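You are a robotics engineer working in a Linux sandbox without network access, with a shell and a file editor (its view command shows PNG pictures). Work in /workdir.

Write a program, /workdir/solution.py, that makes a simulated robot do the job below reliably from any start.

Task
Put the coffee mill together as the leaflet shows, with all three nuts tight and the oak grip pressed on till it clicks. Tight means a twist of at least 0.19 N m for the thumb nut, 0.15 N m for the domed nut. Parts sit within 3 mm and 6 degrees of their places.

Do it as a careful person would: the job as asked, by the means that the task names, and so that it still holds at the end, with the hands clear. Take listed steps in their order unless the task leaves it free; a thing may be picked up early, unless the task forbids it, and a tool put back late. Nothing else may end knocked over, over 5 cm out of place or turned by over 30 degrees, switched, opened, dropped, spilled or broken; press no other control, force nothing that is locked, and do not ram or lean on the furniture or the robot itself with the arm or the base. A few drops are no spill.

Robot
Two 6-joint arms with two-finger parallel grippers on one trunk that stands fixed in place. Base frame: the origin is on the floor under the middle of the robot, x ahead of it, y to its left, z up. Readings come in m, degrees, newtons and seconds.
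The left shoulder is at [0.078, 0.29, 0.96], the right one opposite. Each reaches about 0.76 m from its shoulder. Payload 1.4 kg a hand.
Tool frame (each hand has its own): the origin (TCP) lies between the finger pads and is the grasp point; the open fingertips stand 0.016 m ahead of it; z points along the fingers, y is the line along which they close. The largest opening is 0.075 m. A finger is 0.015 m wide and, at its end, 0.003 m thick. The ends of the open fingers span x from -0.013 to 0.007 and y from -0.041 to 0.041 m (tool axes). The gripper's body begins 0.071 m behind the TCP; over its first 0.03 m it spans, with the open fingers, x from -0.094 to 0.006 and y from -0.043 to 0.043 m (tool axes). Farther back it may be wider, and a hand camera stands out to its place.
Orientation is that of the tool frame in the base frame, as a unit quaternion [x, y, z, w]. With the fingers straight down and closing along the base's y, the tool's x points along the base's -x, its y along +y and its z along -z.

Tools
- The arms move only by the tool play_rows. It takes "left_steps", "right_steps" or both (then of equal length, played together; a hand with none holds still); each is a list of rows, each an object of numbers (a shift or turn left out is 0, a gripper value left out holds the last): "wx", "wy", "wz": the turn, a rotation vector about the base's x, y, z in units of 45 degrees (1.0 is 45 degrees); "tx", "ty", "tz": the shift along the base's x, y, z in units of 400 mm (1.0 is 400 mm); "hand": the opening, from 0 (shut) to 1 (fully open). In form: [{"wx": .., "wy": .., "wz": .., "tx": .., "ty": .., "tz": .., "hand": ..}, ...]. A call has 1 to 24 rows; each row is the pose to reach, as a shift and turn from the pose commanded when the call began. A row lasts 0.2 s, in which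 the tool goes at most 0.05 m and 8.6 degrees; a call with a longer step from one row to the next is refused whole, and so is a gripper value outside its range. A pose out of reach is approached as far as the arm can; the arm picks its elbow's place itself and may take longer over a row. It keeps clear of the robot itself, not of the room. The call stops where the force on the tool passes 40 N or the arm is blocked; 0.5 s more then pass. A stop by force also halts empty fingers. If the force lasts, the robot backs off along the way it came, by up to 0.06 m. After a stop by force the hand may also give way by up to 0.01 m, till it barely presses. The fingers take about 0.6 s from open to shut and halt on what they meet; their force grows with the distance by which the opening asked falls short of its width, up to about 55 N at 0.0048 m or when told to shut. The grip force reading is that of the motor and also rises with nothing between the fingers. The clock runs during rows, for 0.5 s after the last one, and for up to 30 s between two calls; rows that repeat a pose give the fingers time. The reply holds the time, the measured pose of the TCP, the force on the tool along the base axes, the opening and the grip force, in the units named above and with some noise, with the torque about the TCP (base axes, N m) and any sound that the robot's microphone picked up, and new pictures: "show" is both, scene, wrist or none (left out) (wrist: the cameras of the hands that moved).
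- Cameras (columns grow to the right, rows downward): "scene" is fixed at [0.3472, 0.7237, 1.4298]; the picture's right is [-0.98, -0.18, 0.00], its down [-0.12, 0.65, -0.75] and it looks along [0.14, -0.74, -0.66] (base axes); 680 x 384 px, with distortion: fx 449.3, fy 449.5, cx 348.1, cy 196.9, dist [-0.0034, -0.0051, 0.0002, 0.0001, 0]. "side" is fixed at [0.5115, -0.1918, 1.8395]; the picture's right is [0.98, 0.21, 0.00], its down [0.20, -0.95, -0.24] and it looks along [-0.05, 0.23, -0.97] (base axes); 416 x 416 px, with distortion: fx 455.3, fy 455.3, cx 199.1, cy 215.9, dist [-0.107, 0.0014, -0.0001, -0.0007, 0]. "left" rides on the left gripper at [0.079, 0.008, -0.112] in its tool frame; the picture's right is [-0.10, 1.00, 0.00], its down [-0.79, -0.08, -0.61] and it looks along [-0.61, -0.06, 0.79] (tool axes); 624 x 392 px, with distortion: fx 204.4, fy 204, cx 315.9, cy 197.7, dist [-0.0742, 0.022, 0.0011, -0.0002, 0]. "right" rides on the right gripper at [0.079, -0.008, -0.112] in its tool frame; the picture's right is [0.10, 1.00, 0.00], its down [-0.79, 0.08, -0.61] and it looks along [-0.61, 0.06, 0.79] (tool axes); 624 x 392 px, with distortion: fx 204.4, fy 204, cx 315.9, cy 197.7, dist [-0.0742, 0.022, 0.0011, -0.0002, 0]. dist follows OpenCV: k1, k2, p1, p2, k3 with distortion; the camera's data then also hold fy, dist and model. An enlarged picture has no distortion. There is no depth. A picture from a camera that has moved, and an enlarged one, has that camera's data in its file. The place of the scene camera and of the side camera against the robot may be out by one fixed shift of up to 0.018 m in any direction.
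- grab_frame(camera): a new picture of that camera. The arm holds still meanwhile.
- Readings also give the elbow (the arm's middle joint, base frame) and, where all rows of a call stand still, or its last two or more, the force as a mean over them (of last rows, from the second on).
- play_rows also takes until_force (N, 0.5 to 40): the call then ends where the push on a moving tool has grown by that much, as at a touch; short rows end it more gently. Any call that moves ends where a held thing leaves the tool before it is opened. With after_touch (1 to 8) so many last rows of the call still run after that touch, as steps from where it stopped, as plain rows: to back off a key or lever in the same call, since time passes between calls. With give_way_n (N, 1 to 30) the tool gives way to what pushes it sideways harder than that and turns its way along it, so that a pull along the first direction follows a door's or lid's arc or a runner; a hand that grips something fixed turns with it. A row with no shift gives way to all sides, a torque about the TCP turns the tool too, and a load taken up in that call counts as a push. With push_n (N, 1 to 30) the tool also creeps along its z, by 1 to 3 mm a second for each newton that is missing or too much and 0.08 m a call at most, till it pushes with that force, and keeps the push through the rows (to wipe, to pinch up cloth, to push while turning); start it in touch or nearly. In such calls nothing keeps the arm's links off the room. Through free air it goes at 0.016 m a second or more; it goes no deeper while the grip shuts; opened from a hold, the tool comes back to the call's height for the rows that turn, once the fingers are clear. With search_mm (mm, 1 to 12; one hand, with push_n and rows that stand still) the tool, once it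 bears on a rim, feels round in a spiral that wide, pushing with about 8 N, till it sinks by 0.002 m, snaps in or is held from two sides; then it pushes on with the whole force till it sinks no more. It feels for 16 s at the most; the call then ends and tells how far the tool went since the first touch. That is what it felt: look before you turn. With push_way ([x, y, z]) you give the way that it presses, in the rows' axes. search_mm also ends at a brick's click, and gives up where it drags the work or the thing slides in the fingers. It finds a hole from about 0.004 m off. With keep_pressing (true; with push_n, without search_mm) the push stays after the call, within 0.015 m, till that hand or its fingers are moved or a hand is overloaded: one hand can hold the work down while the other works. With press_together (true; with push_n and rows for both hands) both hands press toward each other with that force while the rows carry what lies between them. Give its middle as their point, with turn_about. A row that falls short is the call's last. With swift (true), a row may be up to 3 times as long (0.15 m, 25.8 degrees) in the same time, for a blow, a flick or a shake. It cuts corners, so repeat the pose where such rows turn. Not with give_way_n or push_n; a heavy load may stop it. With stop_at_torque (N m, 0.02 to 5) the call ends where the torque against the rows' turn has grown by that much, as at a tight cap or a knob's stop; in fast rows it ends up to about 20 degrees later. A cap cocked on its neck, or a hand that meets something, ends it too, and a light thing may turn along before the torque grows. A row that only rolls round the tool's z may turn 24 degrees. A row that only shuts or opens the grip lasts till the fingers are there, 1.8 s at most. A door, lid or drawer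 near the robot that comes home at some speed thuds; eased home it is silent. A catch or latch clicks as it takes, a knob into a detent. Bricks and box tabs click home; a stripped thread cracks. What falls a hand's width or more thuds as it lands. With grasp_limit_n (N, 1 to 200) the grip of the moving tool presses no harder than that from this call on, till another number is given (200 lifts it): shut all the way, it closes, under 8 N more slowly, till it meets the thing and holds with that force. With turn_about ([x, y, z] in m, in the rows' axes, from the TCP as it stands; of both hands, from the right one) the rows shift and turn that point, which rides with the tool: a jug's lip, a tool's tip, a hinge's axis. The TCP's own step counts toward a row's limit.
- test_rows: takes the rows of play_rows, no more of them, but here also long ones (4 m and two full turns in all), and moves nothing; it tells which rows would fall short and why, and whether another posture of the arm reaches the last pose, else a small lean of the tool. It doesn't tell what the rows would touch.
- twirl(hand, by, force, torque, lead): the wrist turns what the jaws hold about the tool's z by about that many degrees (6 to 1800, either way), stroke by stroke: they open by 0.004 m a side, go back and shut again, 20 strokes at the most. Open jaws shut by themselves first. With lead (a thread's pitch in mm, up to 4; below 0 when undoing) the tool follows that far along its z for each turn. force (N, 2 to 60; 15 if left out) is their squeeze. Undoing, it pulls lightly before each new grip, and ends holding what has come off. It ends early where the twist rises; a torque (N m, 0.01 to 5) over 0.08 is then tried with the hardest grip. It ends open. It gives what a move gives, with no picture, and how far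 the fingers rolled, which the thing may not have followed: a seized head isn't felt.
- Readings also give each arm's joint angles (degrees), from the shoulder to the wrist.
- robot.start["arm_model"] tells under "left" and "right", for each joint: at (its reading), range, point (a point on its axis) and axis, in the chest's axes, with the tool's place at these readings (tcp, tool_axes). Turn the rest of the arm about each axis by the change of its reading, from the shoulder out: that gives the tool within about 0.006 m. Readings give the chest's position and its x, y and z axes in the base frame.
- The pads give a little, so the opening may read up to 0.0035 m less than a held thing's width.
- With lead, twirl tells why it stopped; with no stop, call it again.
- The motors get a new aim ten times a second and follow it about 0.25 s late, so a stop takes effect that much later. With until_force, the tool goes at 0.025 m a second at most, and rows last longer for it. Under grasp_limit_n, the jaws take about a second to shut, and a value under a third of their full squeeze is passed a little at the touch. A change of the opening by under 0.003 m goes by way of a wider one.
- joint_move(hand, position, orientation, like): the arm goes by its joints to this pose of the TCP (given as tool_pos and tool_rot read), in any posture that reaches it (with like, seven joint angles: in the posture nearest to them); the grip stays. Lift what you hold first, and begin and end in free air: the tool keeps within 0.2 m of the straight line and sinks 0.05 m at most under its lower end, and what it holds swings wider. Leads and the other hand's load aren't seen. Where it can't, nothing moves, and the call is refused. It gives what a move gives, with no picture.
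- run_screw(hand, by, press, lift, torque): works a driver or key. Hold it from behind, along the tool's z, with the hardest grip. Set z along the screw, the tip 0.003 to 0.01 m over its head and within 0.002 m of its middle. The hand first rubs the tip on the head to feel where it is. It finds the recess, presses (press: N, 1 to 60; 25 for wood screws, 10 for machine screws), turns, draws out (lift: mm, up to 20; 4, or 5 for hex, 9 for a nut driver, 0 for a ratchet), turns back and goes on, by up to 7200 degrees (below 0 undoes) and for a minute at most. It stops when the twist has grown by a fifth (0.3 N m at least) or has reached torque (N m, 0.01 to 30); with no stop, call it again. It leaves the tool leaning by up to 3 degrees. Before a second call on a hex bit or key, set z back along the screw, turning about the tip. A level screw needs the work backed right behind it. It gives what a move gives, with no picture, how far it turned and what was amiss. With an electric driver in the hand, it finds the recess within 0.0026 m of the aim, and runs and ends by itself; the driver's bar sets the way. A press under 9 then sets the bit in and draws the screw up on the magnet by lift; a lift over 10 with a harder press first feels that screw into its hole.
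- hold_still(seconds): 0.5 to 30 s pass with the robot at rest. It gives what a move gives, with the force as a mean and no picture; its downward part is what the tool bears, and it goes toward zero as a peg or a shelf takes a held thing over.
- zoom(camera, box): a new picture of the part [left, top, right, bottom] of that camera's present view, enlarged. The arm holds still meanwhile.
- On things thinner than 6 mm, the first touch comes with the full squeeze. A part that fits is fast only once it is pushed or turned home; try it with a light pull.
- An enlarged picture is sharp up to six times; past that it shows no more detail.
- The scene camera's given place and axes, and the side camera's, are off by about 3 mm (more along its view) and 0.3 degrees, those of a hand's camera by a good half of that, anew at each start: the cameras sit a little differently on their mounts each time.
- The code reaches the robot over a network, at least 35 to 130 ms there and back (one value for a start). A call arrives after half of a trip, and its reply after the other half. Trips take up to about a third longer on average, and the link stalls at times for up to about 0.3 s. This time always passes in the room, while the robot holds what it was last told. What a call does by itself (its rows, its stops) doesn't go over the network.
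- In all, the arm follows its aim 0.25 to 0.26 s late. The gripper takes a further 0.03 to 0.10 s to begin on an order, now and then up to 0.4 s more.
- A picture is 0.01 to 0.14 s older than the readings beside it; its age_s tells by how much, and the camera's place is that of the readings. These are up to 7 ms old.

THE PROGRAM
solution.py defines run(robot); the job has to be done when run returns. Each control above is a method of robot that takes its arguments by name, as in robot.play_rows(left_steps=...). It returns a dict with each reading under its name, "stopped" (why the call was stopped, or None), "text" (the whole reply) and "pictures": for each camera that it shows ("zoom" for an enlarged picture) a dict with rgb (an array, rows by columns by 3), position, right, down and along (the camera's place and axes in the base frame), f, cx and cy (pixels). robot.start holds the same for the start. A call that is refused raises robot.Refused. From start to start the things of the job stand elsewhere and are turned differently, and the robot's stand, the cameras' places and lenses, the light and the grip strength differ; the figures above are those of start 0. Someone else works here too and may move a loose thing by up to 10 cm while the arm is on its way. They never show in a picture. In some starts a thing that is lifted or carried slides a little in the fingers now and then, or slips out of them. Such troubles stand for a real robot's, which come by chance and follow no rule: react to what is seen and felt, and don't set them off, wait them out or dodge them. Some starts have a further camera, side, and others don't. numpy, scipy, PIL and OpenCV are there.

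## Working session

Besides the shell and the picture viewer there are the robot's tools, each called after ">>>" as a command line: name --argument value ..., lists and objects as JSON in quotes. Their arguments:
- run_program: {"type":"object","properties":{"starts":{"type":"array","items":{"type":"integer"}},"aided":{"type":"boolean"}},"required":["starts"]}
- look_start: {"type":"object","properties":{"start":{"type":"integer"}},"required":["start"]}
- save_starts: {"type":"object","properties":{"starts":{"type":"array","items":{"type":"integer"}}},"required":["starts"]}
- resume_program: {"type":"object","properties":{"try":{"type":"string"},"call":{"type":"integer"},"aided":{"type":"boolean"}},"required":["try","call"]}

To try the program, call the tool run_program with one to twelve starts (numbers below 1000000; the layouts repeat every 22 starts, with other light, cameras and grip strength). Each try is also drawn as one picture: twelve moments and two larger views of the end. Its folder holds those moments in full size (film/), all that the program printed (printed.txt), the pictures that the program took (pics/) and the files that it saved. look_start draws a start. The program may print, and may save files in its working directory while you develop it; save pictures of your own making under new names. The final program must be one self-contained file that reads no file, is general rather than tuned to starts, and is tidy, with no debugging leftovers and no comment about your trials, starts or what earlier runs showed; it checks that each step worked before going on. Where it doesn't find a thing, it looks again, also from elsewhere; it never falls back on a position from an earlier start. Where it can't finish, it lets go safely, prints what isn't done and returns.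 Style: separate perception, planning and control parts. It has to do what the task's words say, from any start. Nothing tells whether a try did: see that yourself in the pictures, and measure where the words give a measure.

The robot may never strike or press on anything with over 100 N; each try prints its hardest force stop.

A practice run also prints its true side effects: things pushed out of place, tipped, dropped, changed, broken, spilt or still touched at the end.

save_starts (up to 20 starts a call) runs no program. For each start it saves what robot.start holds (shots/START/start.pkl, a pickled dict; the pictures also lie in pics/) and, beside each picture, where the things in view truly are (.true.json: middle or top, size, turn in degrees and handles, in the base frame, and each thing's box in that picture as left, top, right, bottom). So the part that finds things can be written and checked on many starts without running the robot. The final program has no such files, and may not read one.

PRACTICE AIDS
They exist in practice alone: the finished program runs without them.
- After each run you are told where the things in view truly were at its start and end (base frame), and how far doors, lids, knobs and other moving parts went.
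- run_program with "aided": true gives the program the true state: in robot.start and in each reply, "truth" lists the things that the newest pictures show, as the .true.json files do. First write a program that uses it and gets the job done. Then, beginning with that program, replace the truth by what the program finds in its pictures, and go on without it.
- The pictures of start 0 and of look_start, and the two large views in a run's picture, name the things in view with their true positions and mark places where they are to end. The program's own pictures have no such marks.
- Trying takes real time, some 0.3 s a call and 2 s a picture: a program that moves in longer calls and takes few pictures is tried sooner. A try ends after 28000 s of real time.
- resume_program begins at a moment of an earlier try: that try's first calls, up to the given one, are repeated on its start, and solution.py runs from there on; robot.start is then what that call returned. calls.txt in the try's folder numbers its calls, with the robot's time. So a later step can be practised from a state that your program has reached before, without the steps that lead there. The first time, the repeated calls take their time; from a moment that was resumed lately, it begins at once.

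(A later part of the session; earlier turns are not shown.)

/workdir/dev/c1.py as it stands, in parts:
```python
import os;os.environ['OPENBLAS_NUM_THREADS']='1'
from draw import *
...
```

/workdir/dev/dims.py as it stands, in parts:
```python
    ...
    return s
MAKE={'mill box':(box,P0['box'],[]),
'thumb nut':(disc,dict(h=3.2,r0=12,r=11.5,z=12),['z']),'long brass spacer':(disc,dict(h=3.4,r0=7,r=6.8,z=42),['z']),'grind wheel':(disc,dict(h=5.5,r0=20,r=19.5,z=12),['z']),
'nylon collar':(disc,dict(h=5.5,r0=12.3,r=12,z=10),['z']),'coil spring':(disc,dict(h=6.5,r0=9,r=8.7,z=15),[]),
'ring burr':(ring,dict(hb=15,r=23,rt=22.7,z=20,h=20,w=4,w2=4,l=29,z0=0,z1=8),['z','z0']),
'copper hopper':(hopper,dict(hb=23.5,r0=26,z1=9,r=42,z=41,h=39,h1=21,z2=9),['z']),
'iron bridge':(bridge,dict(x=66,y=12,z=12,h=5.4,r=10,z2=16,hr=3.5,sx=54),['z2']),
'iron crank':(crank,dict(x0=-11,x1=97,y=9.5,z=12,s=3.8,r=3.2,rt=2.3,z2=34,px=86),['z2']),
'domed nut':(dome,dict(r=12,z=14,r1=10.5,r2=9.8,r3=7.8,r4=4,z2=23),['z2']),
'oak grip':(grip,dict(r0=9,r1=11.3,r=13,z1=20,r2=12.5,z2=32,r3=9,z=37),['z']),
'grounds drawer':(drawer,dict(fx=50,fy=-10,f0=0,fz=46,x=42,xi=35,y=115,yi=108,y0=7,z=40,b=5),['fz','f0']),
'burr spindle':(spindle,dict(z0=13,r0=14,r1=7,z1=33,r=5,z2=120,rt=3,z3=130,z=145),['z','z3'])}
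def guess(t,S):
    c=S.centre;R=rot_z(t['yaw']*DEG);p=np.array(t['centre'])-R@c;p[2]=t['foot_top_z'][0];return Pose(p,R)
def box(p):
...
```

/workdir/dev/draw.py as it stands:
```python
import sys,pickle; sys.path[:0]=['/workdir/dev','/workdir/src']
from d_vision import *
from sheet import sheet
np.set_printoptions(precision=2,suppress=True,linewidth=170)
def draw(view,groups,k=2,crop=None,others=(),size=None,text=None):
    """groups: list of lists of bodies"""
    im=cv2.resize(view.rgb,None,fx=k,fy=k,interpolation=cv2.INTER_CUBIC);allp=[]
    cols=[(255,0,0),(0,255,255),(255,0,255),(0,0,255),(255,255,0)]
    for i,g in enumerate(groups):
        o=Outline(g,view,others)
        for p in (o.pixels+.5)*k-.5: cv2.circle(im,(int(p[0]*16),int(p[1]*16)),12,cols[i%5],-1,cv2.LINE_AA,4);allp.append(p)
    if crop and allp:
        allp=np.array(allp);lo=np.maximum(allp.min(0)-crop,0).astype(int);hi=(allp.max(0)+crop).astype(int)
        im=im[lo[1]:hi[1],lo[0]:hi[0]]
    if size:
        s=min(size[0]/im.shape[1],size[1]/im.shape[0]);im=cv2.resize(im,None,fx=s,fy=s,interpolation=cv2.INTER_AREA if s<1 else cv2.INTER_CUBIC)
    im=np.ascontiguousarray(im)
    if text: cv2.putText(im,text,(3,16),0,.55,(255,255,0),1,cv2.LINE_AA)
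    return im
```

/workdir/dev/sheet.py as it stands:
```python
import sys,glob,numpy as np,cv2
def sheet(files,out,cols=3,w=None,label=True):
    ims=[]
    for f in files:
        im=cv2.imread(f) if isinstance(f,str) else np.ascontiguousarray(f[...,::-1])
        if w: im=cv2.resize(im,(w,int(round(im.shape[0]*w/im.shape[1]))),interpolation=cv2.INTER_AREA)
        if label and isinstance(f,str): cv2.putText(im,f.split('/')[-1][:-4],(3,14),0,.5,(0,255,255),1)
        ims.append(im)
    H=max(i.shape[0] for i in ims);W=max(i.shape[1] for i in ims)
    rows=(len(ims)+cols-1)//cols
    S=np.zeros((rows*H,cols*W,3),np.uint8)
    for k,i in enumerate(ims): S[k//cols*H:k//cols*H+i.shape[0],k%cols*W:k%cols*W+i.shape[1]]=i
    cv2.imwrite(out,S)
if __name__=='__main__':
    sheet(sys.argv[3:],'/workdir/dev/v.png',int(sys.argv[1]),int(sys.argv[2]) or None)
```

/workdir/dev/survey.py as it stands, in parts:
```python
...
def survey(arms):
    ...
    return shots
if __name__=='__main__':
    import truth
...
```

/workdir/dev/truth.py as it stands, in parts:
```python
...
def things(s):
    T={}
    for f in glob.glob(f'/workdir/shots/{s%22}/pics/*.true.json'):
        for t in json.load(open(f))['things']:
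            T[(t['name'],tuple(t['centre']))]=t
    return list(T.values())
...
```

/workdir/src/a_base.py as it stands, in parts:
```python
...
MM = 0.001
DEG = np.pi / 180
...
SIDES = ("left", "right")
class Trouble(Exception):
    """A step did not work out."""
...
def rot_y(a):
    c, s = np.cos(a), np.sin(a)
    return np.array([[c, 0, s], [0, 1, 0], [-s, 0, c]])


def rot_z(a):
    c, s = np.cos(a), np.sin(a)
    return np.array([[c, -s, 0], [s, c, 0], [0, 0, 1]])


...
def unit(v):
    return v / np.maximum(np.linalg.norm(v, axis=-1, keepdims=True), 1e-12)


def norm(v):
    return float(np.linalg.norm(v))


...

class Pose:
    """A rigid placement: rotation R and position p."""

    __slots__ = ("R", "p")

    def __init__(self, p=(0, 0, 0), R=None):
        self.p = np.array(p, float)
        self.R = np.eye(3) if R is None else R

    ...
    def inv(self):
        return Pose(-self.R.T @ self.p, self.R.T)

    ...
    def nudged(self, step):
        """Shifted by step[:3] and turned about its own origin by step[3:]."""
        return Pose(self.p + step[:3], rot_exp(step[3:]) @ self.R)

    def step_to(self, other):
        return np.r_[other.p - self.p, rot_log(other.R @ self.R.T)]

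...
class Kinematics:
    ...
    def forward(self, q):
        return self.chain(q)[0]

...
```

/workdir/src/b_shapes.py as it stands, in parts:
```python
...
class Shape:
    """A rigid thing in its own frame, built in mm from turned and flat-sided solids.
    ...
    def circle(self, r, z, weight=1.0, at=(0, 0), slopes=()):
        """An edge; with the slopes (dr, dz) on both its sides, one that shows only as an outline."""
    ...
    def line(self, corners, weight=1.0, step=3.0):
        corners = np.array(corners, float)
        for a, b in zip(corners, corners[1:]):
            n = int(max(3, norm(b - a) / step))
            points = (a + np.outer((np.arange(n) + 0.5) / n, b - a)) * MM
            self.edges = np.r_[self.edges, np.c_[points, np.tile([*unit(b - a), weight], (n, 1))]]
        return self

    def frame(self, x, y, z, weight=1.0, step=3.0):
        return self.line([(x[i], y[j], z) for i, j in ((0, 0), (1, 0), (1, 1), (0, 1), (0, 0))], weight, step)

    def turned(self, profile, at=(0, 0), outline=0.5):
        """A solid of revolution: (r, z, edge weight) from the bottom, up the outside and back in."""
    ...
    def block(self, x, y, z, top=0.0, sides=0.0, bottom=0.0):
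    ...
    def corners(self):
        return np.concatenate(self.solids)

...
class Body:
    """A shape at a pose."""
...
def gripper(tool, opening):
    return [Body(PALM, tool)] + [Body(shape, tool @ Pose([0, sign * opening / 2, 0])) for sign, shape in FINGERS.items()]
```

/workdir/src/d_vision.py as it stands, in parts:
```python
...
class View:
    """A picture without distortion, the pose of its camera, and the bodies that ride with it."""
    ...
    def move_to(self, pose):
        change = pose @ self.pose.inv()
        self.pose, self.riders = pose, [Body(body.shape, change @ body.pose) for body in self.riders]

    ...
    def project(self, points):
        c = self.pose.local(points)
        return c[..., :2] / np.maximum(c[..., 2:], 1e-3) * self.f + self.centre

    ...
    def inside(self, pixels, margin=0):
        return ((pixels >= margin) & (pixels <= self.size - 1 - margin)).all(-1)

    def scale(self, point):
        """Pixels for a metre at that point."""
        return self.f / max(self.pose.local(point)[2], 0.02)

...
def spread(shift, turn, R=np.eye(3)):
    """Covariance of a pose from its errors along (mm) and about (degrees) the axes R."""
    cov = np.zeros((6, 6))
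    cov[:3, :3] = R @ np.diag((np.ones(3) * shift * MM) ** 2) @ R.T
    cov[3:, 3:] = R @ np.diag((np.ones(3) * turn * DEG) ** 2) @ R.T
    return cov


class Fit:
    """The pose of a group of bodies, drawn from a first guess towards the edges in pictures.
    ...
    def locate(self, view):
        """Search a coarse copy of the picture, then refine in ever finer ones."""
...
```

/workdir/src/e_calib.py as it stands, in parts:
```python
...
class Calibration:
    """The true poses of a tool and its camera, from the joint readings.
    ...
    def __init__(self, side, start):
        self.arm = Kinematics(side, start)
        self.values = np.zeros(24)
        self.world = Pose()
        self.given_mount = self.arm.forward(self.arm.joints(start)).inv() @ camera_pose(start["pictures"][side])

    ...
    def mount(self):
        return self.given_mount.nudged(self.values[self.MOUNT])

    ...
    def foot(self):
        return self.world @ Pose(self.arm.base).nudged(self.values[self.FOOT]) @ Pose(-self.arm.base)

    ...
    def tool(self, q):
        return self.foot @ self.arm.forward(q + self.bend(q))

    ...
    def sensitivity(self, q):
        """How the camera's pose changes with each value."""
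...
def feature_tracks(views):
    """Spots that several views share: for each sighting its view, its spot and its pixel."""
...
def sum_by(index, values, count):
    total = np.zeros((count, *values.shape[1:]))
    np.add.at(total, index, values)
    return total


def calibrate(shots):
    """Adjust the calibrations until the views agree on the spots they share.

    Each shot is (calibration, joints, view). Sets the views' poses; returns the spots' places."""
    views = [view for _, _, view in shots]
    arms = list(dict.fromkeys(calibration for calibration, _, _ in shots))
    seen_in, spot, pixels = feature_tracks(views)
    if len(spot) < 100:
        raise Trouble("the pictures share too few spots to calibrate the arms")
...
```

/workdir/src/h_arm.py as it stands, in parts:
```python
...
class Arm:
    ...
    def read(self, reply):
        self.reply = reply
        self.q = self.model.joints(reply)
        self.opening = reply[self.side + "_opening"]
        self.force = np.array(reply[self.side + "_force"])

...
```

View /workdir/start0/pics/000_scene.png

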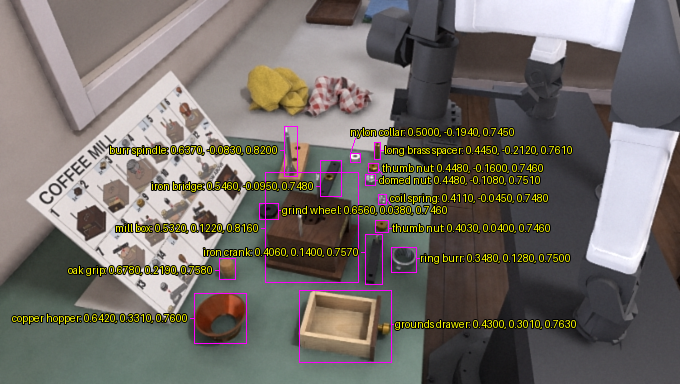

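View /workdir/dev/leaf_scene.png

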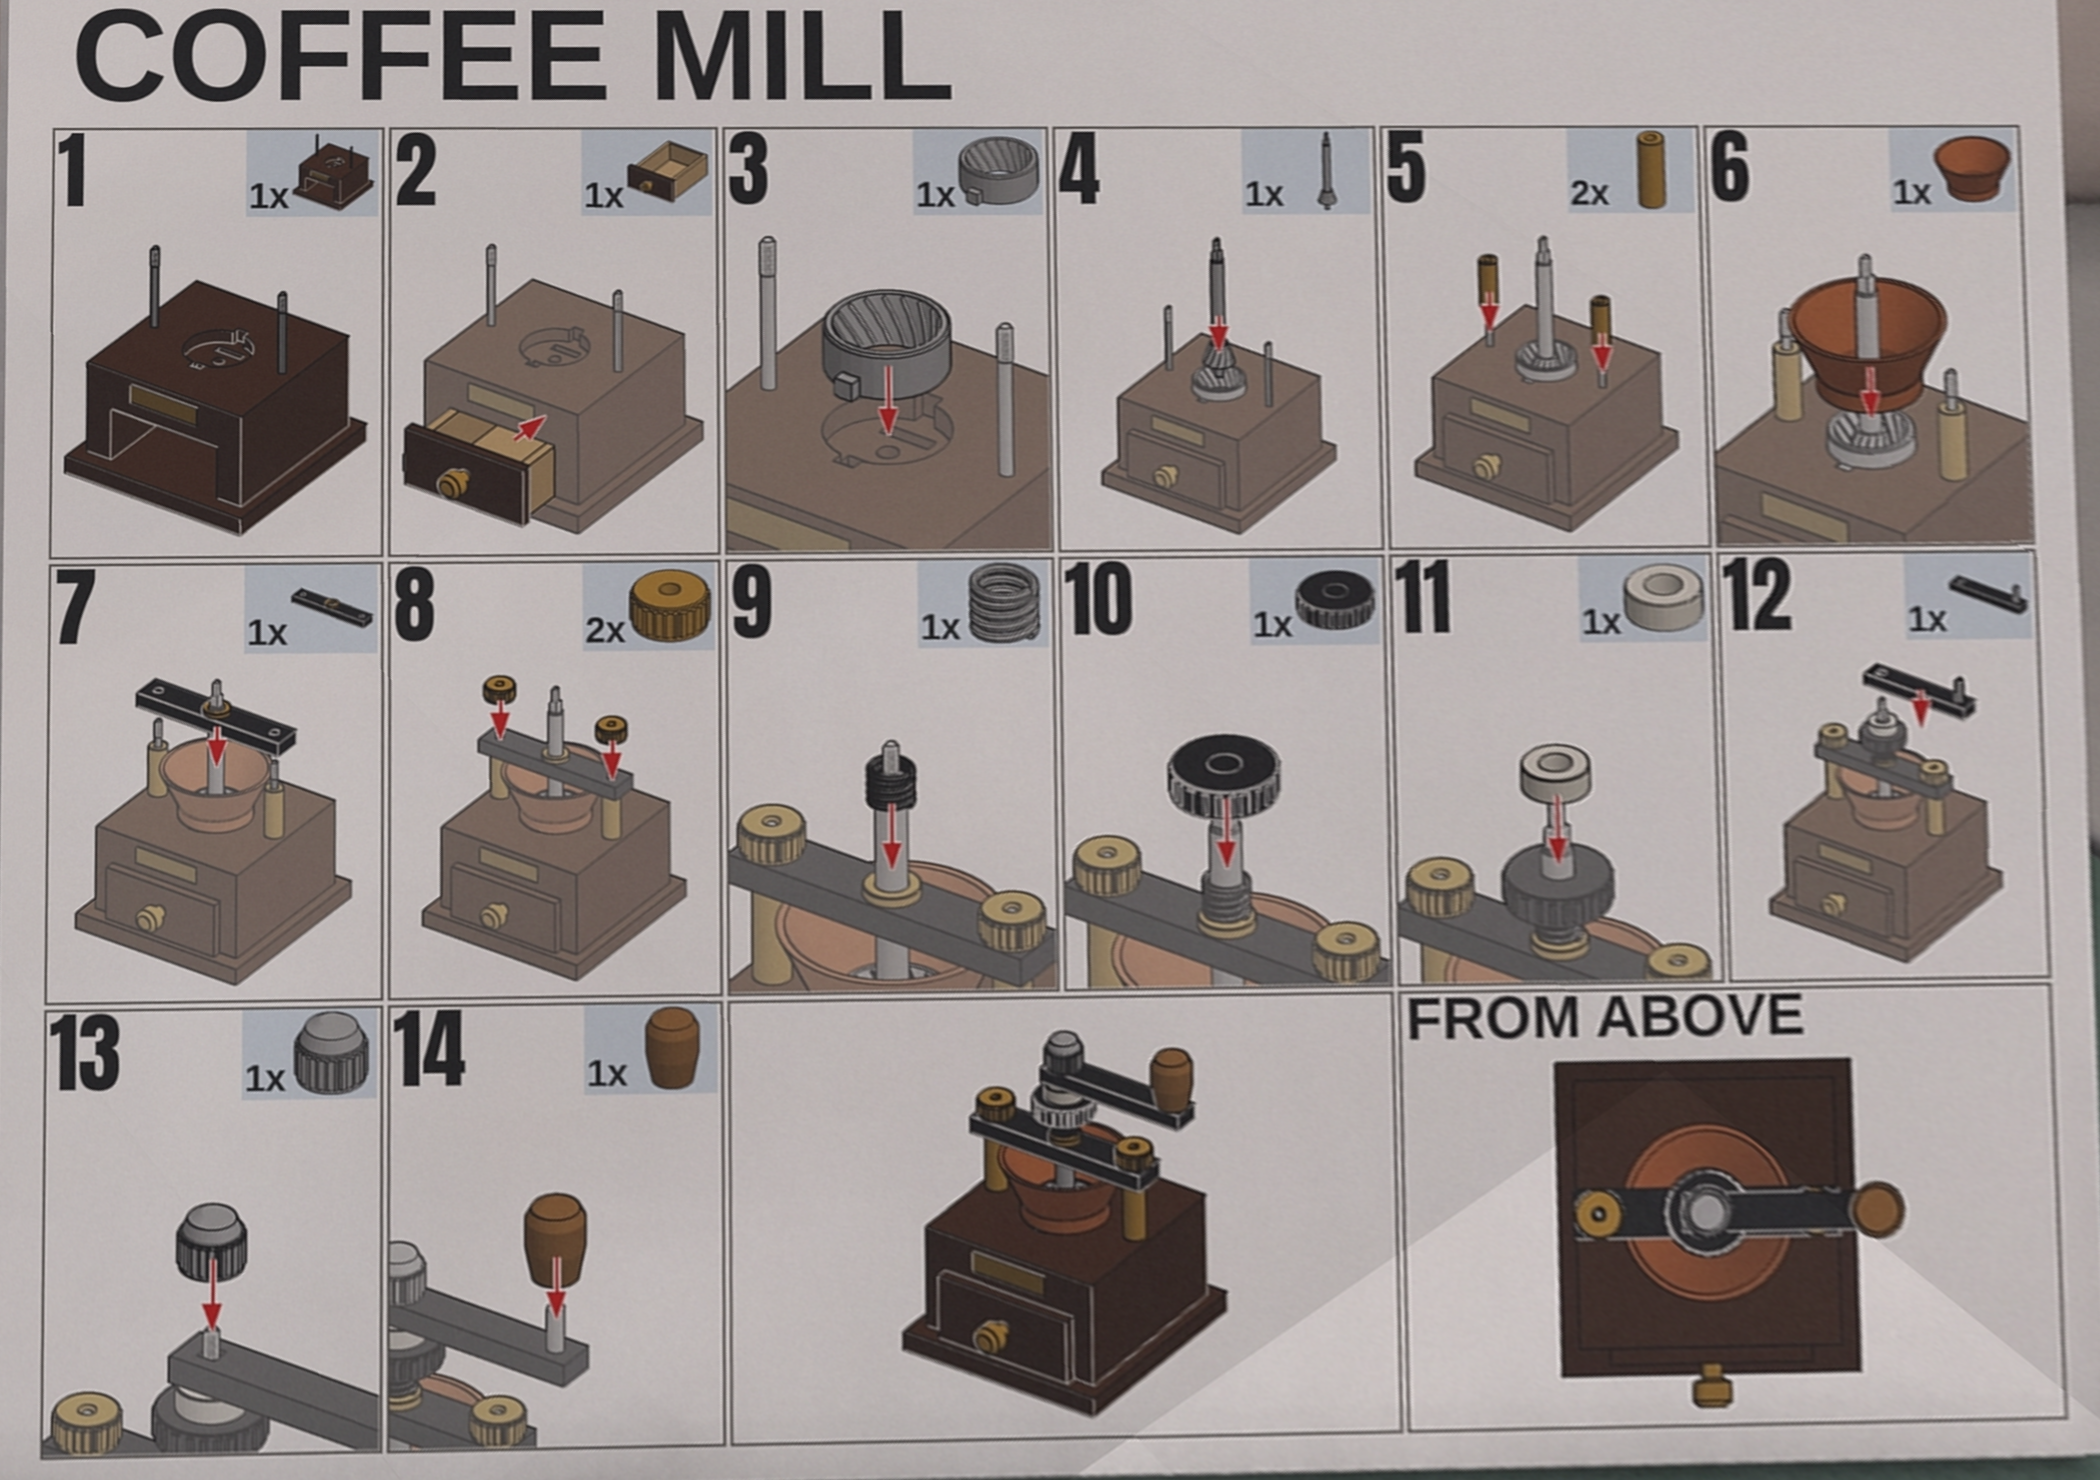

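View /workdir/dev/lay0.png

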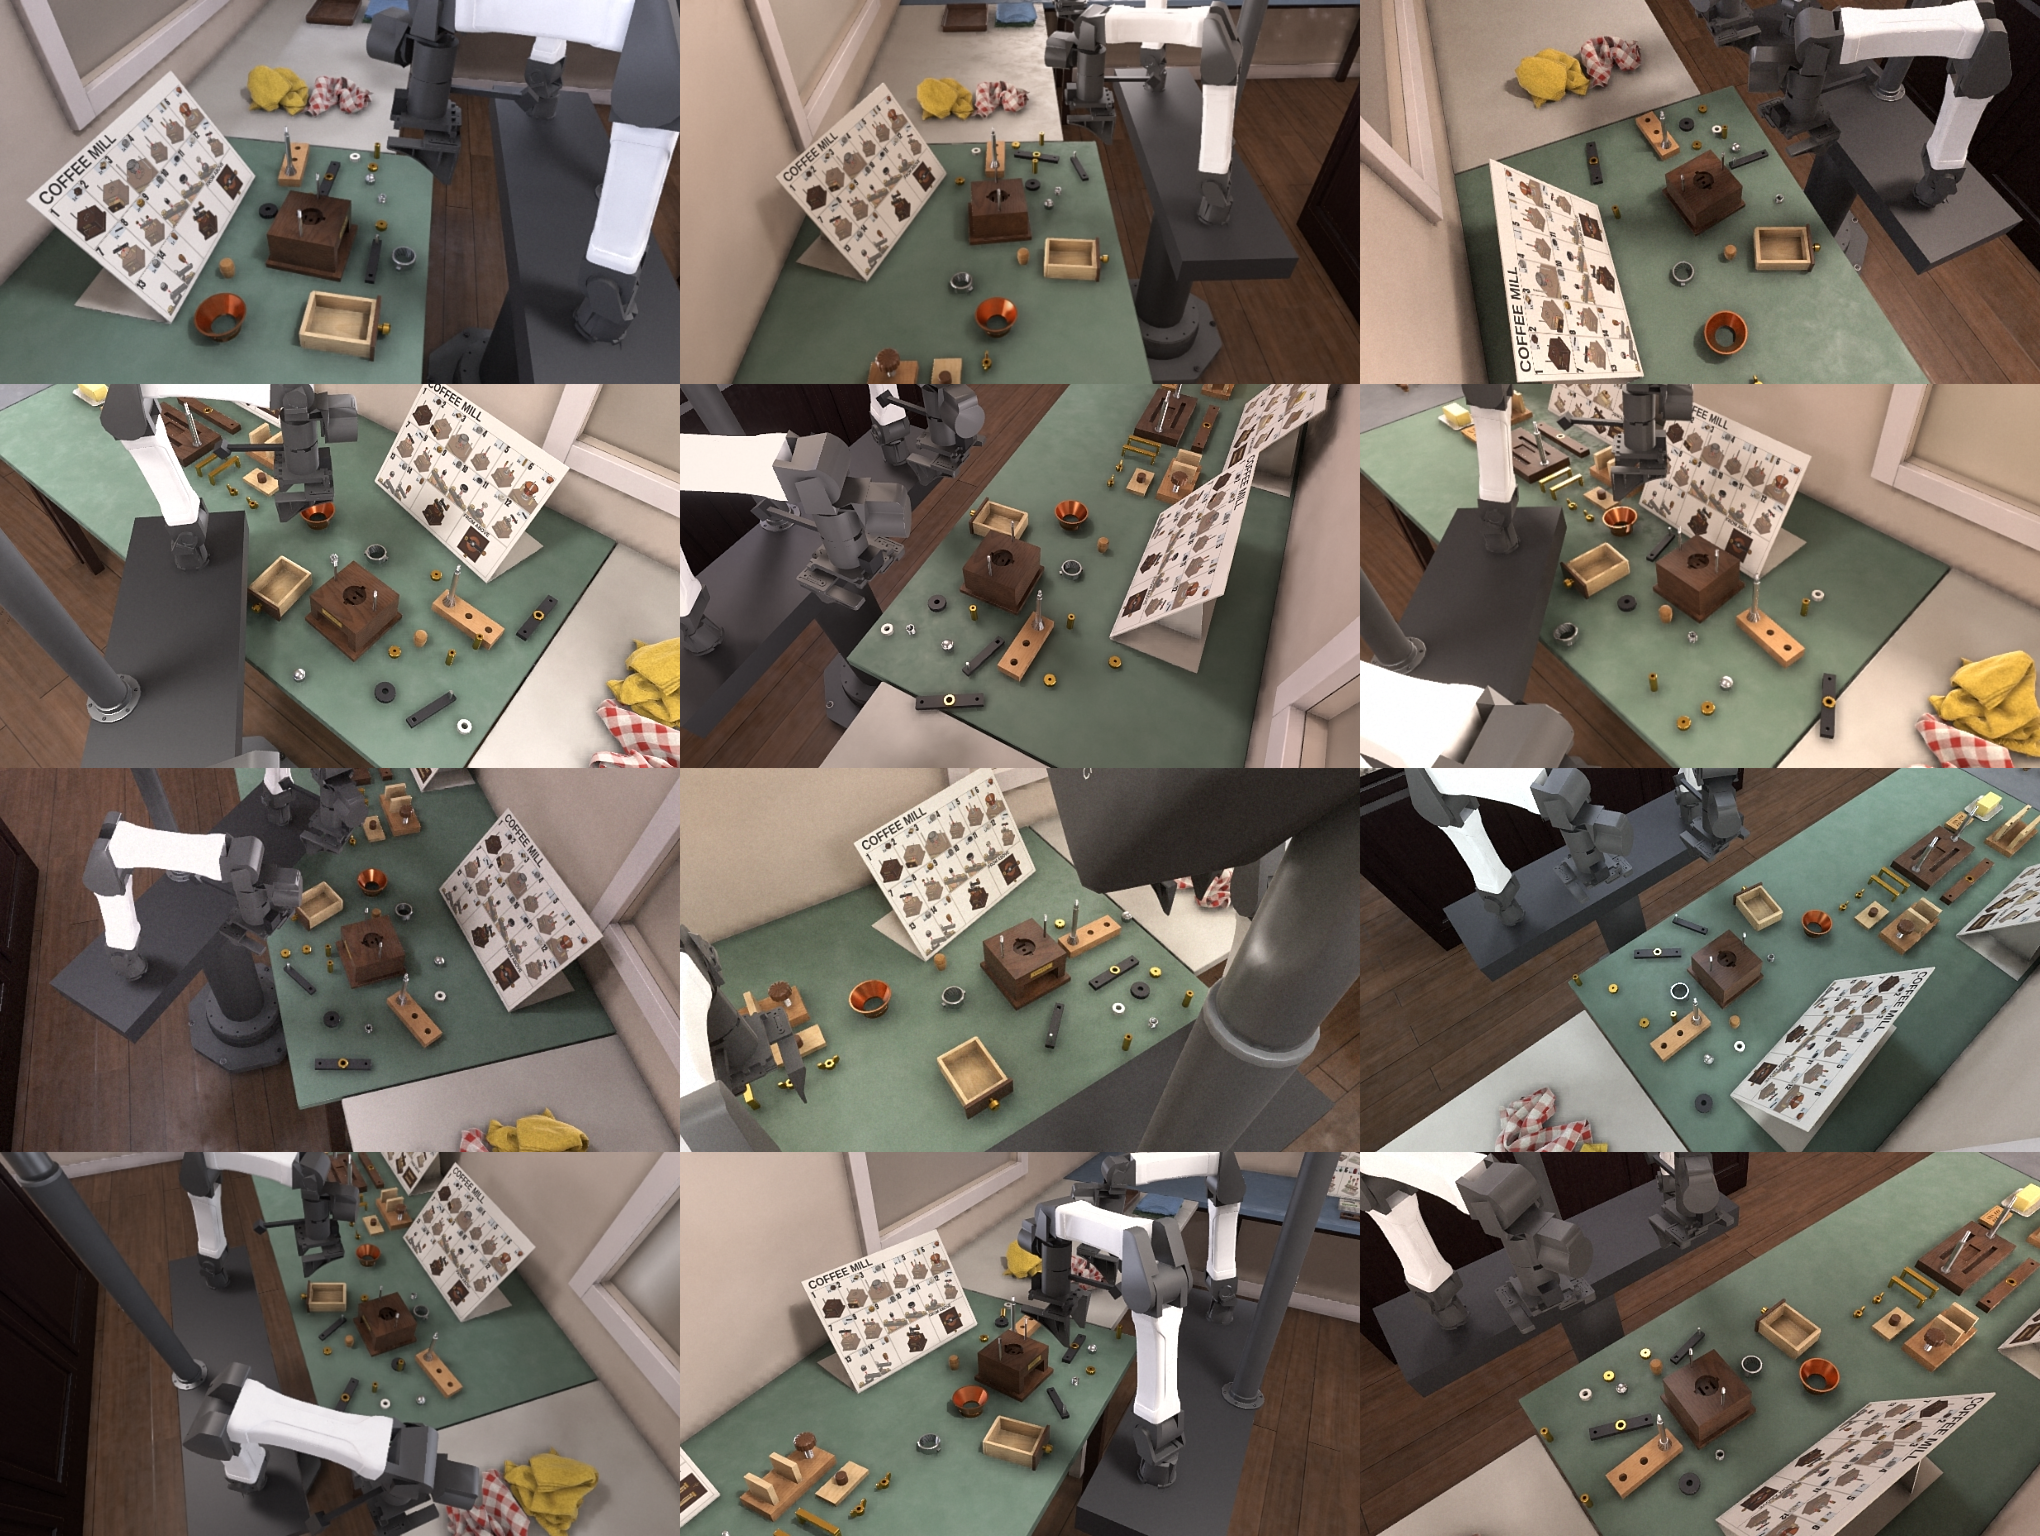

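```bash
cd /workdir; cat > src/c_parts.py <<'EOF'
from b_shapes import *


# ======================================================================================
# The parts of the mill (mm; each origin lies at the middle of the foot)
# ======================================================================================

TABLE = 0.74
STUDS = (-54, 54)
PIN = 86


def box_shape():
    shape = Shape().block((-74, 74), (-76.5, 74), (0, 12), 0.7, 0.5, 0.5).block((-45, 45), (55, 65), (12, 54))
    shape.frame((-65, 65), (-65, 65), 86).circle(24.3, 86).circle(4.45, 74)
    shape.turned([(25.3, 86, 0), (24.3, 86, 0), (24.3, 74, 0), (0, 74, 0)])
    shape.line([(-45, -65, 12), (-45, -65, 54), (45, -65, 54), (45, -65, 12)], 0.7)
    shape.line([(-45, -65, 12), (-65, -65, 12), (-65, 65, 12), (65, 65, 12), (65, -65, 12), (45, -65, 12)], 0.3)
    shape.line([(x, -65.4, z) for x, z in ((-28, 65.5), (28, 65.5), (28, 80.7), (-28, 80.7), (-28, 65.5))])
    for k in (-1, 1):
        shape.block((45 * k, 65 * k), (-65, 65), (12, 54))
        shape.block((25.3 * k, 65 * k), (-65, 65), (54, 86)).block((-65, 65), (25.3 * k, 65 * k), (54, 86))
        shape.line([(65 * k, -65, 12), (65 * k, -65, 86)], 0.7).line([(65 * k, 65, 12), (65 * k, 65, 86)], 0.7)
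        shape.line([(-4.5, 24.3 * k, 86), (-4.5, 29.3 * k, 86), (4.5, 29.3 * k, 86), (4.5, 24.3 * k, 86)], 1, 1)
        shape.frame((-11, 11), (11 * k, 17 * k), 74, 1, 2)
    for x in STUDS:
        shape.turned([(2.8, 86, 0), (2.8, 136.2, 1), (3, 136.3, 0), (3, 149.5, 0), (2, 151.1, 1), (0, 151.1, 0)], (x, 0), 1)
    return shape


def drawer_shape():
    shape = Shape().block((-49.2, 49.2), (-9.4, 0), (0, 46), 1, 0.5, 0.5).block((-35, 35), (0, 115), (0, 6))
    shape.block((-35, 35), (0, 7), (0, 40.2)).block((-35, 35), (108, 115), (0, 40.2))
    shape.frame((-35, 35), (7, 108), 40.2, 0.8).frame((-35, 35), (7, 108), 6, 0.2)
    for z, weight in ((40.2, 1), (0, 0.5)):
        shape.line([(-41.8, 0, z), (-41.8, 115, z), (41.8, 115, z), (41.8, 0, z)], weight)
    for k in (-1, 1):
        shape.block((35 * k, 41.8 * k), (0, 115), (0, 40.2)).line([(41.8 * k, 115, 0), (41.8 * k, 115, 40.2)], 0.5)
    return shape.block((-9, 9), (-30, -9.4), (13, 31))


def tube(radius, bore, height, chamfer):
    return Shape().turned([(bore, 0, 0.3), (radius - 0.3, 0, 0.6), (radius, 0.4, 0), (radius, height - chamfer, 0.5),
                           (radius - 0.6, height, 1), (bore, height, 1), (bore, 0, 0)])


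def spindle_shape():
    shape = Shape().turned([(0, 0, 0), (4, 0, 0.3), (4, 13.4, 0), (13.8, 13.4, 0.7), (7.1, 32.9, 0.7), (5.03, 32.9, 0.5),
                            (5.03, 119.6, 0.7), (4.55, 120.6, 0.3), (0, 120.6, 0)], outline=1)
    shape.block((-3.45, 3.45), (-3.45, 3.45), (120.6, 129.6), 1, 1, 0.5)
    return shape.turned([(3, 129.6, 0), (3, 141.3, 0), (2, 142.9, 0.7), (0, 142.9, 0)], outline=1)


BOX = box_shape()
DRAWER = drawer_shape()
SPINDLE = spindle_shape()
RACK = Shape().block((-24, 124), (-26.5, 26.5), (0, 20), 1, 0.5, 0.7).circle(8, 20, 0.7, (50, 0)).circle(8, 20, 0.7, (100, 0))
RING = (Shape().turned([(15.8, 0, 0.5), (23.15, 0, 0.3), (23.15, 19.7, 0), (22.7, 20, 1), (20, 20, 1), (15.8, 0, 0)])
        .block((-4, 4), (22.7, 28.2), (0, 8.6), 1).block((-4, 4), (-28.2, -22.7), (0, 8.6), 1))
SPACER = tube(7.18, 3.2, 42, 0.6)
HOPPER = Shape().turned([(25.3, 0, 0.5), (27.9, 0, 0.5), (27.9, 10.7, 0.5), (42.1, 41, 1), (38.9, 41, 1), (21, 11, 0.7),
                         (25.3, 9, 0), (25.3, 0, 0)])
BRIDGE = (Shape().block((-66, 66), (-12, 12), (0, 11.8), 1, 0.3, 0.7)
          .turned([(6.3, 11.8, 0), (10.6, 11.8, 0.7), (10.6, 16, 1), (6.3, 16, 1), (6.3, 11.8, 0)])
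          .circle(3.54, 11.8, 1, (STUDS[0], 0)).circle(3.54, 11.8, 1, (STUDS[1], 0)))
NUT = tube(11.97, 3.26, 12, 1.1)
SPRING = Shape().turned([(6.6, 0, 0.3), (9, 0, 0.6), (9, 14.7, 0), (8.7, 15, 1), (6.6, 15, 1), (6.6, 0, 0)])
WHEEL = tube(19.85, 6.25, 12, 0.8)
COLLAR = tube(12.6, 6.2, 10, 0.6)
CRANK = (Shape().block((-11, 97), (-9.5, 9.5), (0, 11.7), 1, 0.3, 0.7).frame((-4.1, 4.1), (-4.1, 4.1), 11.7, 1, 1.5)
         .turned([(3.9, 11.7, 0.3), (3.9, 33, 0), (2.6, 34, 1), (0, 34, 0)], (PIN, 0)))
DOME = Shape().turned([(0, 0, 0), (12, 0.3, 0.3), (12, 13, 0.5), (10.5, 14, 0.7), (10.1, 17, 0), (8.4, 19.5, 0), (5.5, 21.5, 0),
                       (3, 22.5, 0), (0, 22.9, 0)], outline=1)
GRIP = Shape().turned([(0, 0, 0), (10.2, 0, 0.7), (11.8, 8, 0), (13.25, 16, 0), (13.2, 23.3, 1), (13.25, 29, 0), (10.6, 34.3, 0),
                       (0, 35, 0)], outline=1)
EOF
python3 - <<'EOF'
import re
s=open('/workdir/src/e_calib.py').read()
i=s.index('def calibrate(shots):')
s=s[:i]+'''class Adjustment:
    """Adjusts the calibrations until the views agree on the spots and things they share.

    Each shot is (calibration, joints, views), its views taken from one pose. The spots that
    the pictures share end up as places; each shot may be off by a little play of its own."""

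    PLAY = np.repeat([0.6 * MM, 0.2 * DEG], 3)

    def __init__(self, shots):
        self.shots, self.views = shots, [views[0] for _, _, views in shots]
        self.arms = list(dict.fromkeys(calibration for calibration, _, _ in shots))
        self.seen_in, self.spot, pixels = feature_tracks(self.views)
        if len(pixels) < 100:
            raise Trouble("the pictures share too few spots to calibrate the arms")
        self.count, self.play = self.spot.max() + 1, np.zeros((len(shots), 6))
        self.f = np.array([view.f for view in self.views])[self.seen_in, None]
        self.seen = (pixels - np.array([view.centre for view in self.views])[self.seen_in]) / self.f
        R, eye = self.cameras()
        rays = np.einsum("nij,nj->ni", R, unit(np.c_[self.seen, np.ones(len(pixels))]))
        across = np.eye(3) - rays[:, :, None] * rays[:, None]
        self.places = np.linalg.solve(
            sum_by(self.spot, across + 0.01 * np.eye(3), self.count),
            sum_by(self.spot, across @ eye[..., None] + 0.01 * (eye + 0.5 * rays)[..., None], self.count))[..., 0]
        for turn, slack in enumerate(np.r_[np.geomspace(20, 0.5, 22), [0.5] * 4]):
            if turn < 4 or turn % 4 == 0:
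                self.linearise()
            self.step(slack)

    def cameras(self):
        return (np.array([getattr(view.pose, part) for view in self.views])[self.seen_in] for part in "Rp")

    def linearise(self):
        n, size = len(self.shots), len(Calibration.ERRORS)
        self.M = np.c_[np.zeros((6 * n, size * len(self.arms))), np.eye(6 * n)]
        for i, (calibration, q, _) in enumerate(self.shots):
            self.M[6 * i:6 * i + 6, size * self.arms.index(calibration):][:, :size] = calibration.sensitivity(q)

    def eliminate(self, seen_in, item, A, B, r):
        """Normal equations of the views alone, from rows A (item), B (view) and misses r;
        and the items' steps as a function of the views' step."""
        n, count = len(self.shots), item.max() + 1
        At, Bt = A.transpose(0, 2, 1), B.transpose(0, 2, 1)
        loose = np.linalg.inv(sum_by(item, At @ A, count) + 300 * np.eye(3))
        tie = sum_by(item * n + seen_in, Bt @ A, count * n).reshape(count, 6 * n, 3)
        pull, eased = sum_by(item, At @ r, count), tie @ loose
        H = block_diag(*sum_by(seen_in, Bt @ B, n)) - np.tensordot(eased, tie, ((0, 2), (0, 2)))
        g = sum_by(seen_in, Bt @ r, n).ravel() - (eased @ pull).sum(0)[:, 0]
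        return H, g, loose, lambda step: (loose @ (pull - tie.transpose(0, 2, 1) @ step[:, None]))[..., 0]

    def step(self, slack, more_H=0, more_g=0):
        R, eye = self.cameras()
        offset = self.places[self.spot] - eye
        c = np.einsum("nji,nj->ni", R, offset)
        depth, axes = np.maximum(c[:, 2:], 0.03), R.transpose(0, 2, 1)
        miss = (self.seen - c[:, :2] / depth) * self.f
        w = 1 / (0.5 * np.sqrt(1 + (miss ** 2).sum(1, keepdims=True) / slack ** 2))
        A = (self.f * w / depth)[..., None] * (axes[:, :2] - (c[:, :2] / depth)[..., None] * axes[:, 2:])
        B = np.concatenate([-A, np.cross(A, offset[:, None])], 2)
        H, g, loose, follow = self.eliminate(self.seen_in, self.spot, A, B, (miss * w)[..., None])
        for i, (calibration, q, views) in enumerate(self.shots):
            tip = views[0].pose(calibration.mount.inv().p)
            J = carry(tip - views[0].pose.p)[:3] / (10 * MM)
            H[6 * i:6 * i + 6, 6 * i:6 * i + 6] += J.T @ J
            g[6 * i:6 * i + 6] += J.T @ (calibration.arm.forward(q).p - tip) / (10 * MM)
        stiffness = np.r_[np.tile(Calibration.ERRORS, len(self.arms)), np.tile(self.PLAY, len(self.shots))] ** -2
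        values = np.concatenate([calibration.values for calibration in self.arms] + [self.play.ravel()])
        step = np.linalg.solve(self.M.T @ (H + more_H) @ self.M + np.diag(stiffness), self.M.T @ (g + more_g) - stiffness * values)
        self.places += follow(self.M @ step)
        self.play += step[-self.play.size:].reshape(-1, 6)
        for calibration, change in zip(self.arms, step[:-self.play.size].reshape(len(self.arms), -1)):
            calibration.values += change
        for (calibration, q, views), play in zip(self.shots, self.play):
            for view in views:
                view.move_to(calibration.camera(q).nudged(play))
        worst = np.zeros(self.count)
        np.maximum.at(worst, self.spot, np.linalg.norm(miss, axis=1))
        self.sure = (worst < 1.0) & (np.trace(loose, axis1=1, axis2=2) < (4 * MM) ** 2)
        return self.M @ step

    def level(self, things, others):
        """Bring in things that rest on the table: they fix its plane. Adjusts their places too."""
        sightings = []
        for i, (_, _, views) in enumerate(self.shots):
            for k, thing in enumerate(things):
                view = max(views, key=lambda v: v.f * v.inside(v.project(thing.pose(thing.shape.corners[::7]))).all())
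                if view.inside(view.project(thing.centre), 10) and thing.shape.radius * view.scale(thing.centre) > 9:
                    fit = Fit([thing], spread(4, 1.5), [body for body in [*things, *others] if body is not thing]).locate(view)
                    if fit.quality > 0.55 and fit.shown > 25:
                        sightings.append((i, k, view.pose.inv() @ fit.pose, fit))
        seen_in, item = np.array([s[:2] for s in sightings]).reshape(-1, 2).T
        if len(set(item)) < 3:
            raise Trouble("too few parts are in sight to find the table")
        for slack in (30, 10, 5, 3, 3, 3):
            A, B, r = [], [], []
            for i, k, seen, fit in sightings:
                camera, pose = self.views[i].pose, things[k].pose
                root = np.linalg.cholesky(np.linalg.inv(fit.cov + spread(0.15, 0.05))).T
                miss = root @ pose.step_to(camera @ seen)
                w = 1 / np.sqrt(1 + (miss @ miss) / slack ** 2)
                A.append(w * root[:, [0, 1, 5]])
                B.append(-w * root @ carry(pose.p - camera.p))
                r.append(w * miss[:, None])
            H, g, _, follow = self.eliminate(seen_in, item, np.array(A), np.array(B), np.array(r))
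            for thing, (x, y, yaw) in zip(things, follow(self.step(0.5, H, g))):
                thing.pose = thing.pose.nudged([x, y, 0, 0, 0, yaw])
        self.debug = np.bincount(seen_in), np.bincount(item), np.median([norm(x) for x in r])
'''
s=s.replace('''        self.world = Pose()
''','').replace('return self.world @ Pose(self.arm.base)','return Pose(self.arm.base)')
open('/workdir/src/e_calib.py','w').write(s)
s=open('/workdir/src/a_base.py').read()
s=s.replace('''class Pose:''','''def carry(lever):
    """How a shift and turn about one point read about another, which lies at the lever from it."""
    return np.block([[np.eye(3), np.cross(np.eye(3), lever).T], [np.zeros((3, 3)), np.eye(3)]])


class Pose:''')
open('/workdir/src/a_base.py','w').write(s)
EOF
cat > dev/load.py <<'EOF'
import os;os.environ['OPENBLAS_NUM_THREADS']='1'
from draw import *
from e_calib import *
import time,truth
SH={'mill box':BOX,'grounds drawer':DRAWER,'ring burr':RING,'burr spindle':SPINDLE,'copper hopper':HOPPER,'iron bridge':BRIDGE,'coil spring':SPRING,'grind wheel':WHEEL,'nylon collar':COLLAR,'iron crank':CRANK,'long brass spacer':SPACER,'domed nut':DOME,'oak grip':GRIP,'thumb nut':NUT}
def true_pose(t):
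    S=SH[t['name']];R=rot_z(t['yaw']*DEG)
    if t['tilt']>45: R=R@rot_y(np.pi/2);return Pose(np.array(t['centre'])-R@S.centre,R)
    p=np.array(t['centre'])-R@S.centre;p[2]=t['foot_top_z'][0];return Pose(p,R)
def true_bodies(T):
    B=[]
    for t in T:
        if t['name'] in SH: b=Body(SH[t['name']],true_pose(t));b.name=t['name'];B.append(b)
    return B
def load(folder):
    D=pickle.load(open(folder+'/survey.pkl','rb'));C={s:Calibration(s,D['start']) for s in SIDES};shots=[]
    for side,q,vs in D['raw']:
        c=C[side];shots.append((c,q,[View(*v,c.camera(q),gripper(c.tool(q),.075)) for v in vs]))
    A=Adjustment(shots)
    return A,D.get('T') or truth.things(int(folder.split('start')[-1])),D
RUNS=['/workdir/runs/014_start142','/workdir/runs/014_start137','/workdir/runs/014_start139','/workdir/runs/013_start141']
def report(A):
    print('   play',A.play.std(0)/np.repeat([MM,DEG],3))
    for c in A.arms: v=c.values;print('   foot',v[:3]/MM,v[3:6]/DEG,'off',v[6:12]/DEG,'sag',v[13:17]/DEG,'mount',v[18:21]/MM)
if __name__=='__main__':
    for f in RUNS:
        t=time.time();A,T,D=load(f);print(f[-9:],'%.1f'%(time.time()-t),A.sure.sum())
        B=[b for b in true_bodies(T) if b.pose.tilt<.1 and b.pose.p[2]<.742];P0=np.array([b.pose.p for b in B])
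        for k in range(2):
            t=time.time();A.level(B,[]);print('  level %.1f'%(time.time()-t),A.debug)
        report(A)
        P=np.array([b.pose.p for b in B]);X=np.c_[P0[:,:2],np.ones(len(P))];M=np.linalg.lstsq(X,P[:,:2],rcond=None)[0];print(M.ravel()*1000,np.abs(X@M-P[:,:2]).max(1)/MM)
EOF
cd dev; python3 load.py
```

```text
_start142 2.9 163
  level 3.4 (array([13,  3,  3,  9, 10,  7,  7,  7,  9, 10, 11,  2,  2,  7, 10,  7, 11,  7,  7,  9]), array([15, 10,  9, 14, 12, 10, 13, 11, 11,  7,  8, 11,  8, 12]), np.float64(2.4272992559502966))
  level 3.3 (array([13,  3,  3,  9, 10,  7,  7,  7,  9,  9, 11,  2,  2,  7, 10,  7, 10,  7,  7,  8]), array([15, 10,  9, 14, 12, 10, 13, 11, 11,  7,  7, 10,  8, 11]), np.float64(2.4383142269407347))
   play [0.22 0.33 0.41 0.07 0.09 0.14]
   foot [ 6.2  -4.58 -6.03] [-0.16 -1.24  0.28] off [0.28 0.36 0.02 1.36 1.37 1.4 ] sag [1.32 0.91 0.56 4.54] mount [-1.01 -0.83  1.28]
   foot [-7.19 -3.05 -0.46] [-0.09 -0.54  0.06] off [ 0.06 -0.18  0.21 -2.34 -0.27  0.07] sag [ 1.74 -0.03  0.87  2.64] mount [ 1.53  2.13 -0.28]
[993.22   3.98  -2.59 993.55   2.64  -5.28] [2.22 0.87 0.4  0.14 0.42 0.55 0.62 0.44 1.04 0.6  0.48 0.61 0.63 0.37]
_start137 2.9 89
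  level 3.9 (array([12,  6,  8, 10,  9,  6,  7,  5,  8, 12,  8,  0,  0,  9,  8, 11, 11, 10, 14,  8]), array([11,  8,  7,  6, 14, 13,  8, 12,  6, 12, 13, 16, 11, 13, 12]), np.float64(2.324696832708778))
  level 3.8 (array([12,  6,  8,  9,  9,  6,  7,  5,  8, 12,  8,  0,  0,  9,  9, 11, 11, 10, 14,  8]), array([11,  8,  7,  6, 14, 13,  8, 12,  6, 12, 13, 16, 10, 14, 12]), np.float64(2.27798036112367))
   play [0.29 0.3  0.3  0.06 0.1  0.15]
   foot [ 21.34  -4.79 -13.7 ] [ 0.31 -1.06  0.52] off [ 0.52  0.51 -1.23  6.58  2.04 -1.33] sag [0.6  1.05 4.21 3.99] mount [-0.03  2.49 -1.7 ]
   foot [-2.5  -8.05 -1.83] [-0.17 -1.5   0.07] off [ 0.07  0.67  0.42 -1.14 -0.19  2.72] sag [1.3  0.16 0.05 4.18] mount [-2.75 -0.07  0.95]
[996.06   6.99  -5.67 995.46   1.42  -8.14] [0.67 2.18 0.54 0.19 0.87 0.48 0.69 0.52 0.7  0.29 0.21 0.52 0.43 0.2  0.27]
_start139 2.8 200
  level 2.6 (array([ 4,  0,  0,  7,  6, 13,  7,  7,  9,  4, 12,  8, 11,  5,  9,  3,  4,  2,  4, 10]), array([13, 10, 15, 14,  8,  4,  5,  7, 10,  6,  3,  6, 13,  5,  6]), np.float64(2.358782957636068))
  level 2.7 (array([ 4,  0,  0,  7,  6, 13,  7,  7,  9,  4, 12,  9, 11,  5,  9,  3,  4,  2,  4, 10]), array([14, 10, 15, 14,  8,  4,  5,  7, 10,  6,  3,  6, 13,  5,  6]), np.float64(2.3586851816848906))
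   play [0.32 0.44 0.36 0.07 0.09 0.18]
   foot [  4.76  -4.77 -11.97] [-0.23 -0.51 -0.02] off [-0.02 -0.71  0.08  1.36 -0.46  1.21] sag [ 1.49 -1.26  4.82  4.99] mount [-1.37  0.45 -1.86]
   foot [-1.63  0.86 -4.82] [-0.15 -0.98 -0.09] off [-0.09  0.5  -0.05 -0.13  0.07  2.12] sag [ 0.77 -1.1   4.76  7.05] mount [-0.28  1.19 -1.56]
[993.15   1.62  -2.58 992.98   1.09  -1.69] [1.66 0.28 0.5  0.83 0.42 0.44 0.2  0.2  0.73 0.22 0.23 0.36 0.61 0.34 0.44]
_start141 2.5 217
  level 3.5 (array([13,  2,  4, 10, 10,  7, 10,  8,  9, 12, 10,  1,  1, 10, 13,  6, 11,  8, 11,  9]), array([15, 10, 10, 11, 13,  6, 13, 11, 14, 14, 13, 14, 10, 11]), np.float64(2.489116258779701))
  level 3.4 (array([12,  2,  4, 10, 10,  7, 10,  8,  9, 12, 10,  1,  1, 10, 13,  6, 10,  8, 11,  9]), array([15, 10, 10, 11, 13,  6, 12, 11, 14, 14, 13, 14, 10, 10]), np.float64(2.403242643092403))
   play [0.28 0.39 0.3  0.07 0.08 0.16]
   foot [ 4.28 -4.29 -8.69] [-0.12 -1.1   0.17] off [ 0.17  0.41 -0.84  2.11  0.54  3.2 ] sag [0.74 0.34 2.81 7.49] mount [-0.55  2.6  -1.74]
   foot [ 4.83  6.64 -5.22] [ 0.05 -1.49 -0.06] off [-0.06  0.44  0.36  1.13  0.8  -5.29] sag [1.34 0.95 1.86 2.38] mount [-2.41  2.14 -0.28]
[994.38   1.    -1.14 991.88  -0.33  -0.9 ] [2.03 0.63 0.36 0.5  0.12 0.33 0.77 0.31 0.16 0.12 0.49 0.28 0.16 0.61]
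```

```bash
cd /workdir; head -8 runs/014_start137/calls.txt | cut -c1-200; tail -2 runs/014_start137/calls.txt | cut -c1-200; ls runs/014_start137 runs/014_start137/film | head -40; du -sh runs; df -h . | tail -1
```

```text
1 1.8 s play_rows
2 3.8 s play_rows
3 5.4 s play_rows
4 5.5 s grab_frame
5 5.6 s zoom
6 5.7 s zoom
7 5.8 s zoom
8 6.0 s zoom
215 84.3 s zoom
216 86.5 s play_rows
runs/014_start137:
cal.pkl
calls.txt
film
film.png
pics
printed.txt
solution.py
survey.pkl

runs/014_start137/film:
00_0s.png
01_5s.png
02_17s.png
03_22s.png
04_27s.png
05_42s.png
06_47s.png
07_58s.png
08_63s.png
09_70s.png
10_83s.png
11_87s.png
1.2G	runs
/dev/vda        252G  2.7G   79G   4% /
```

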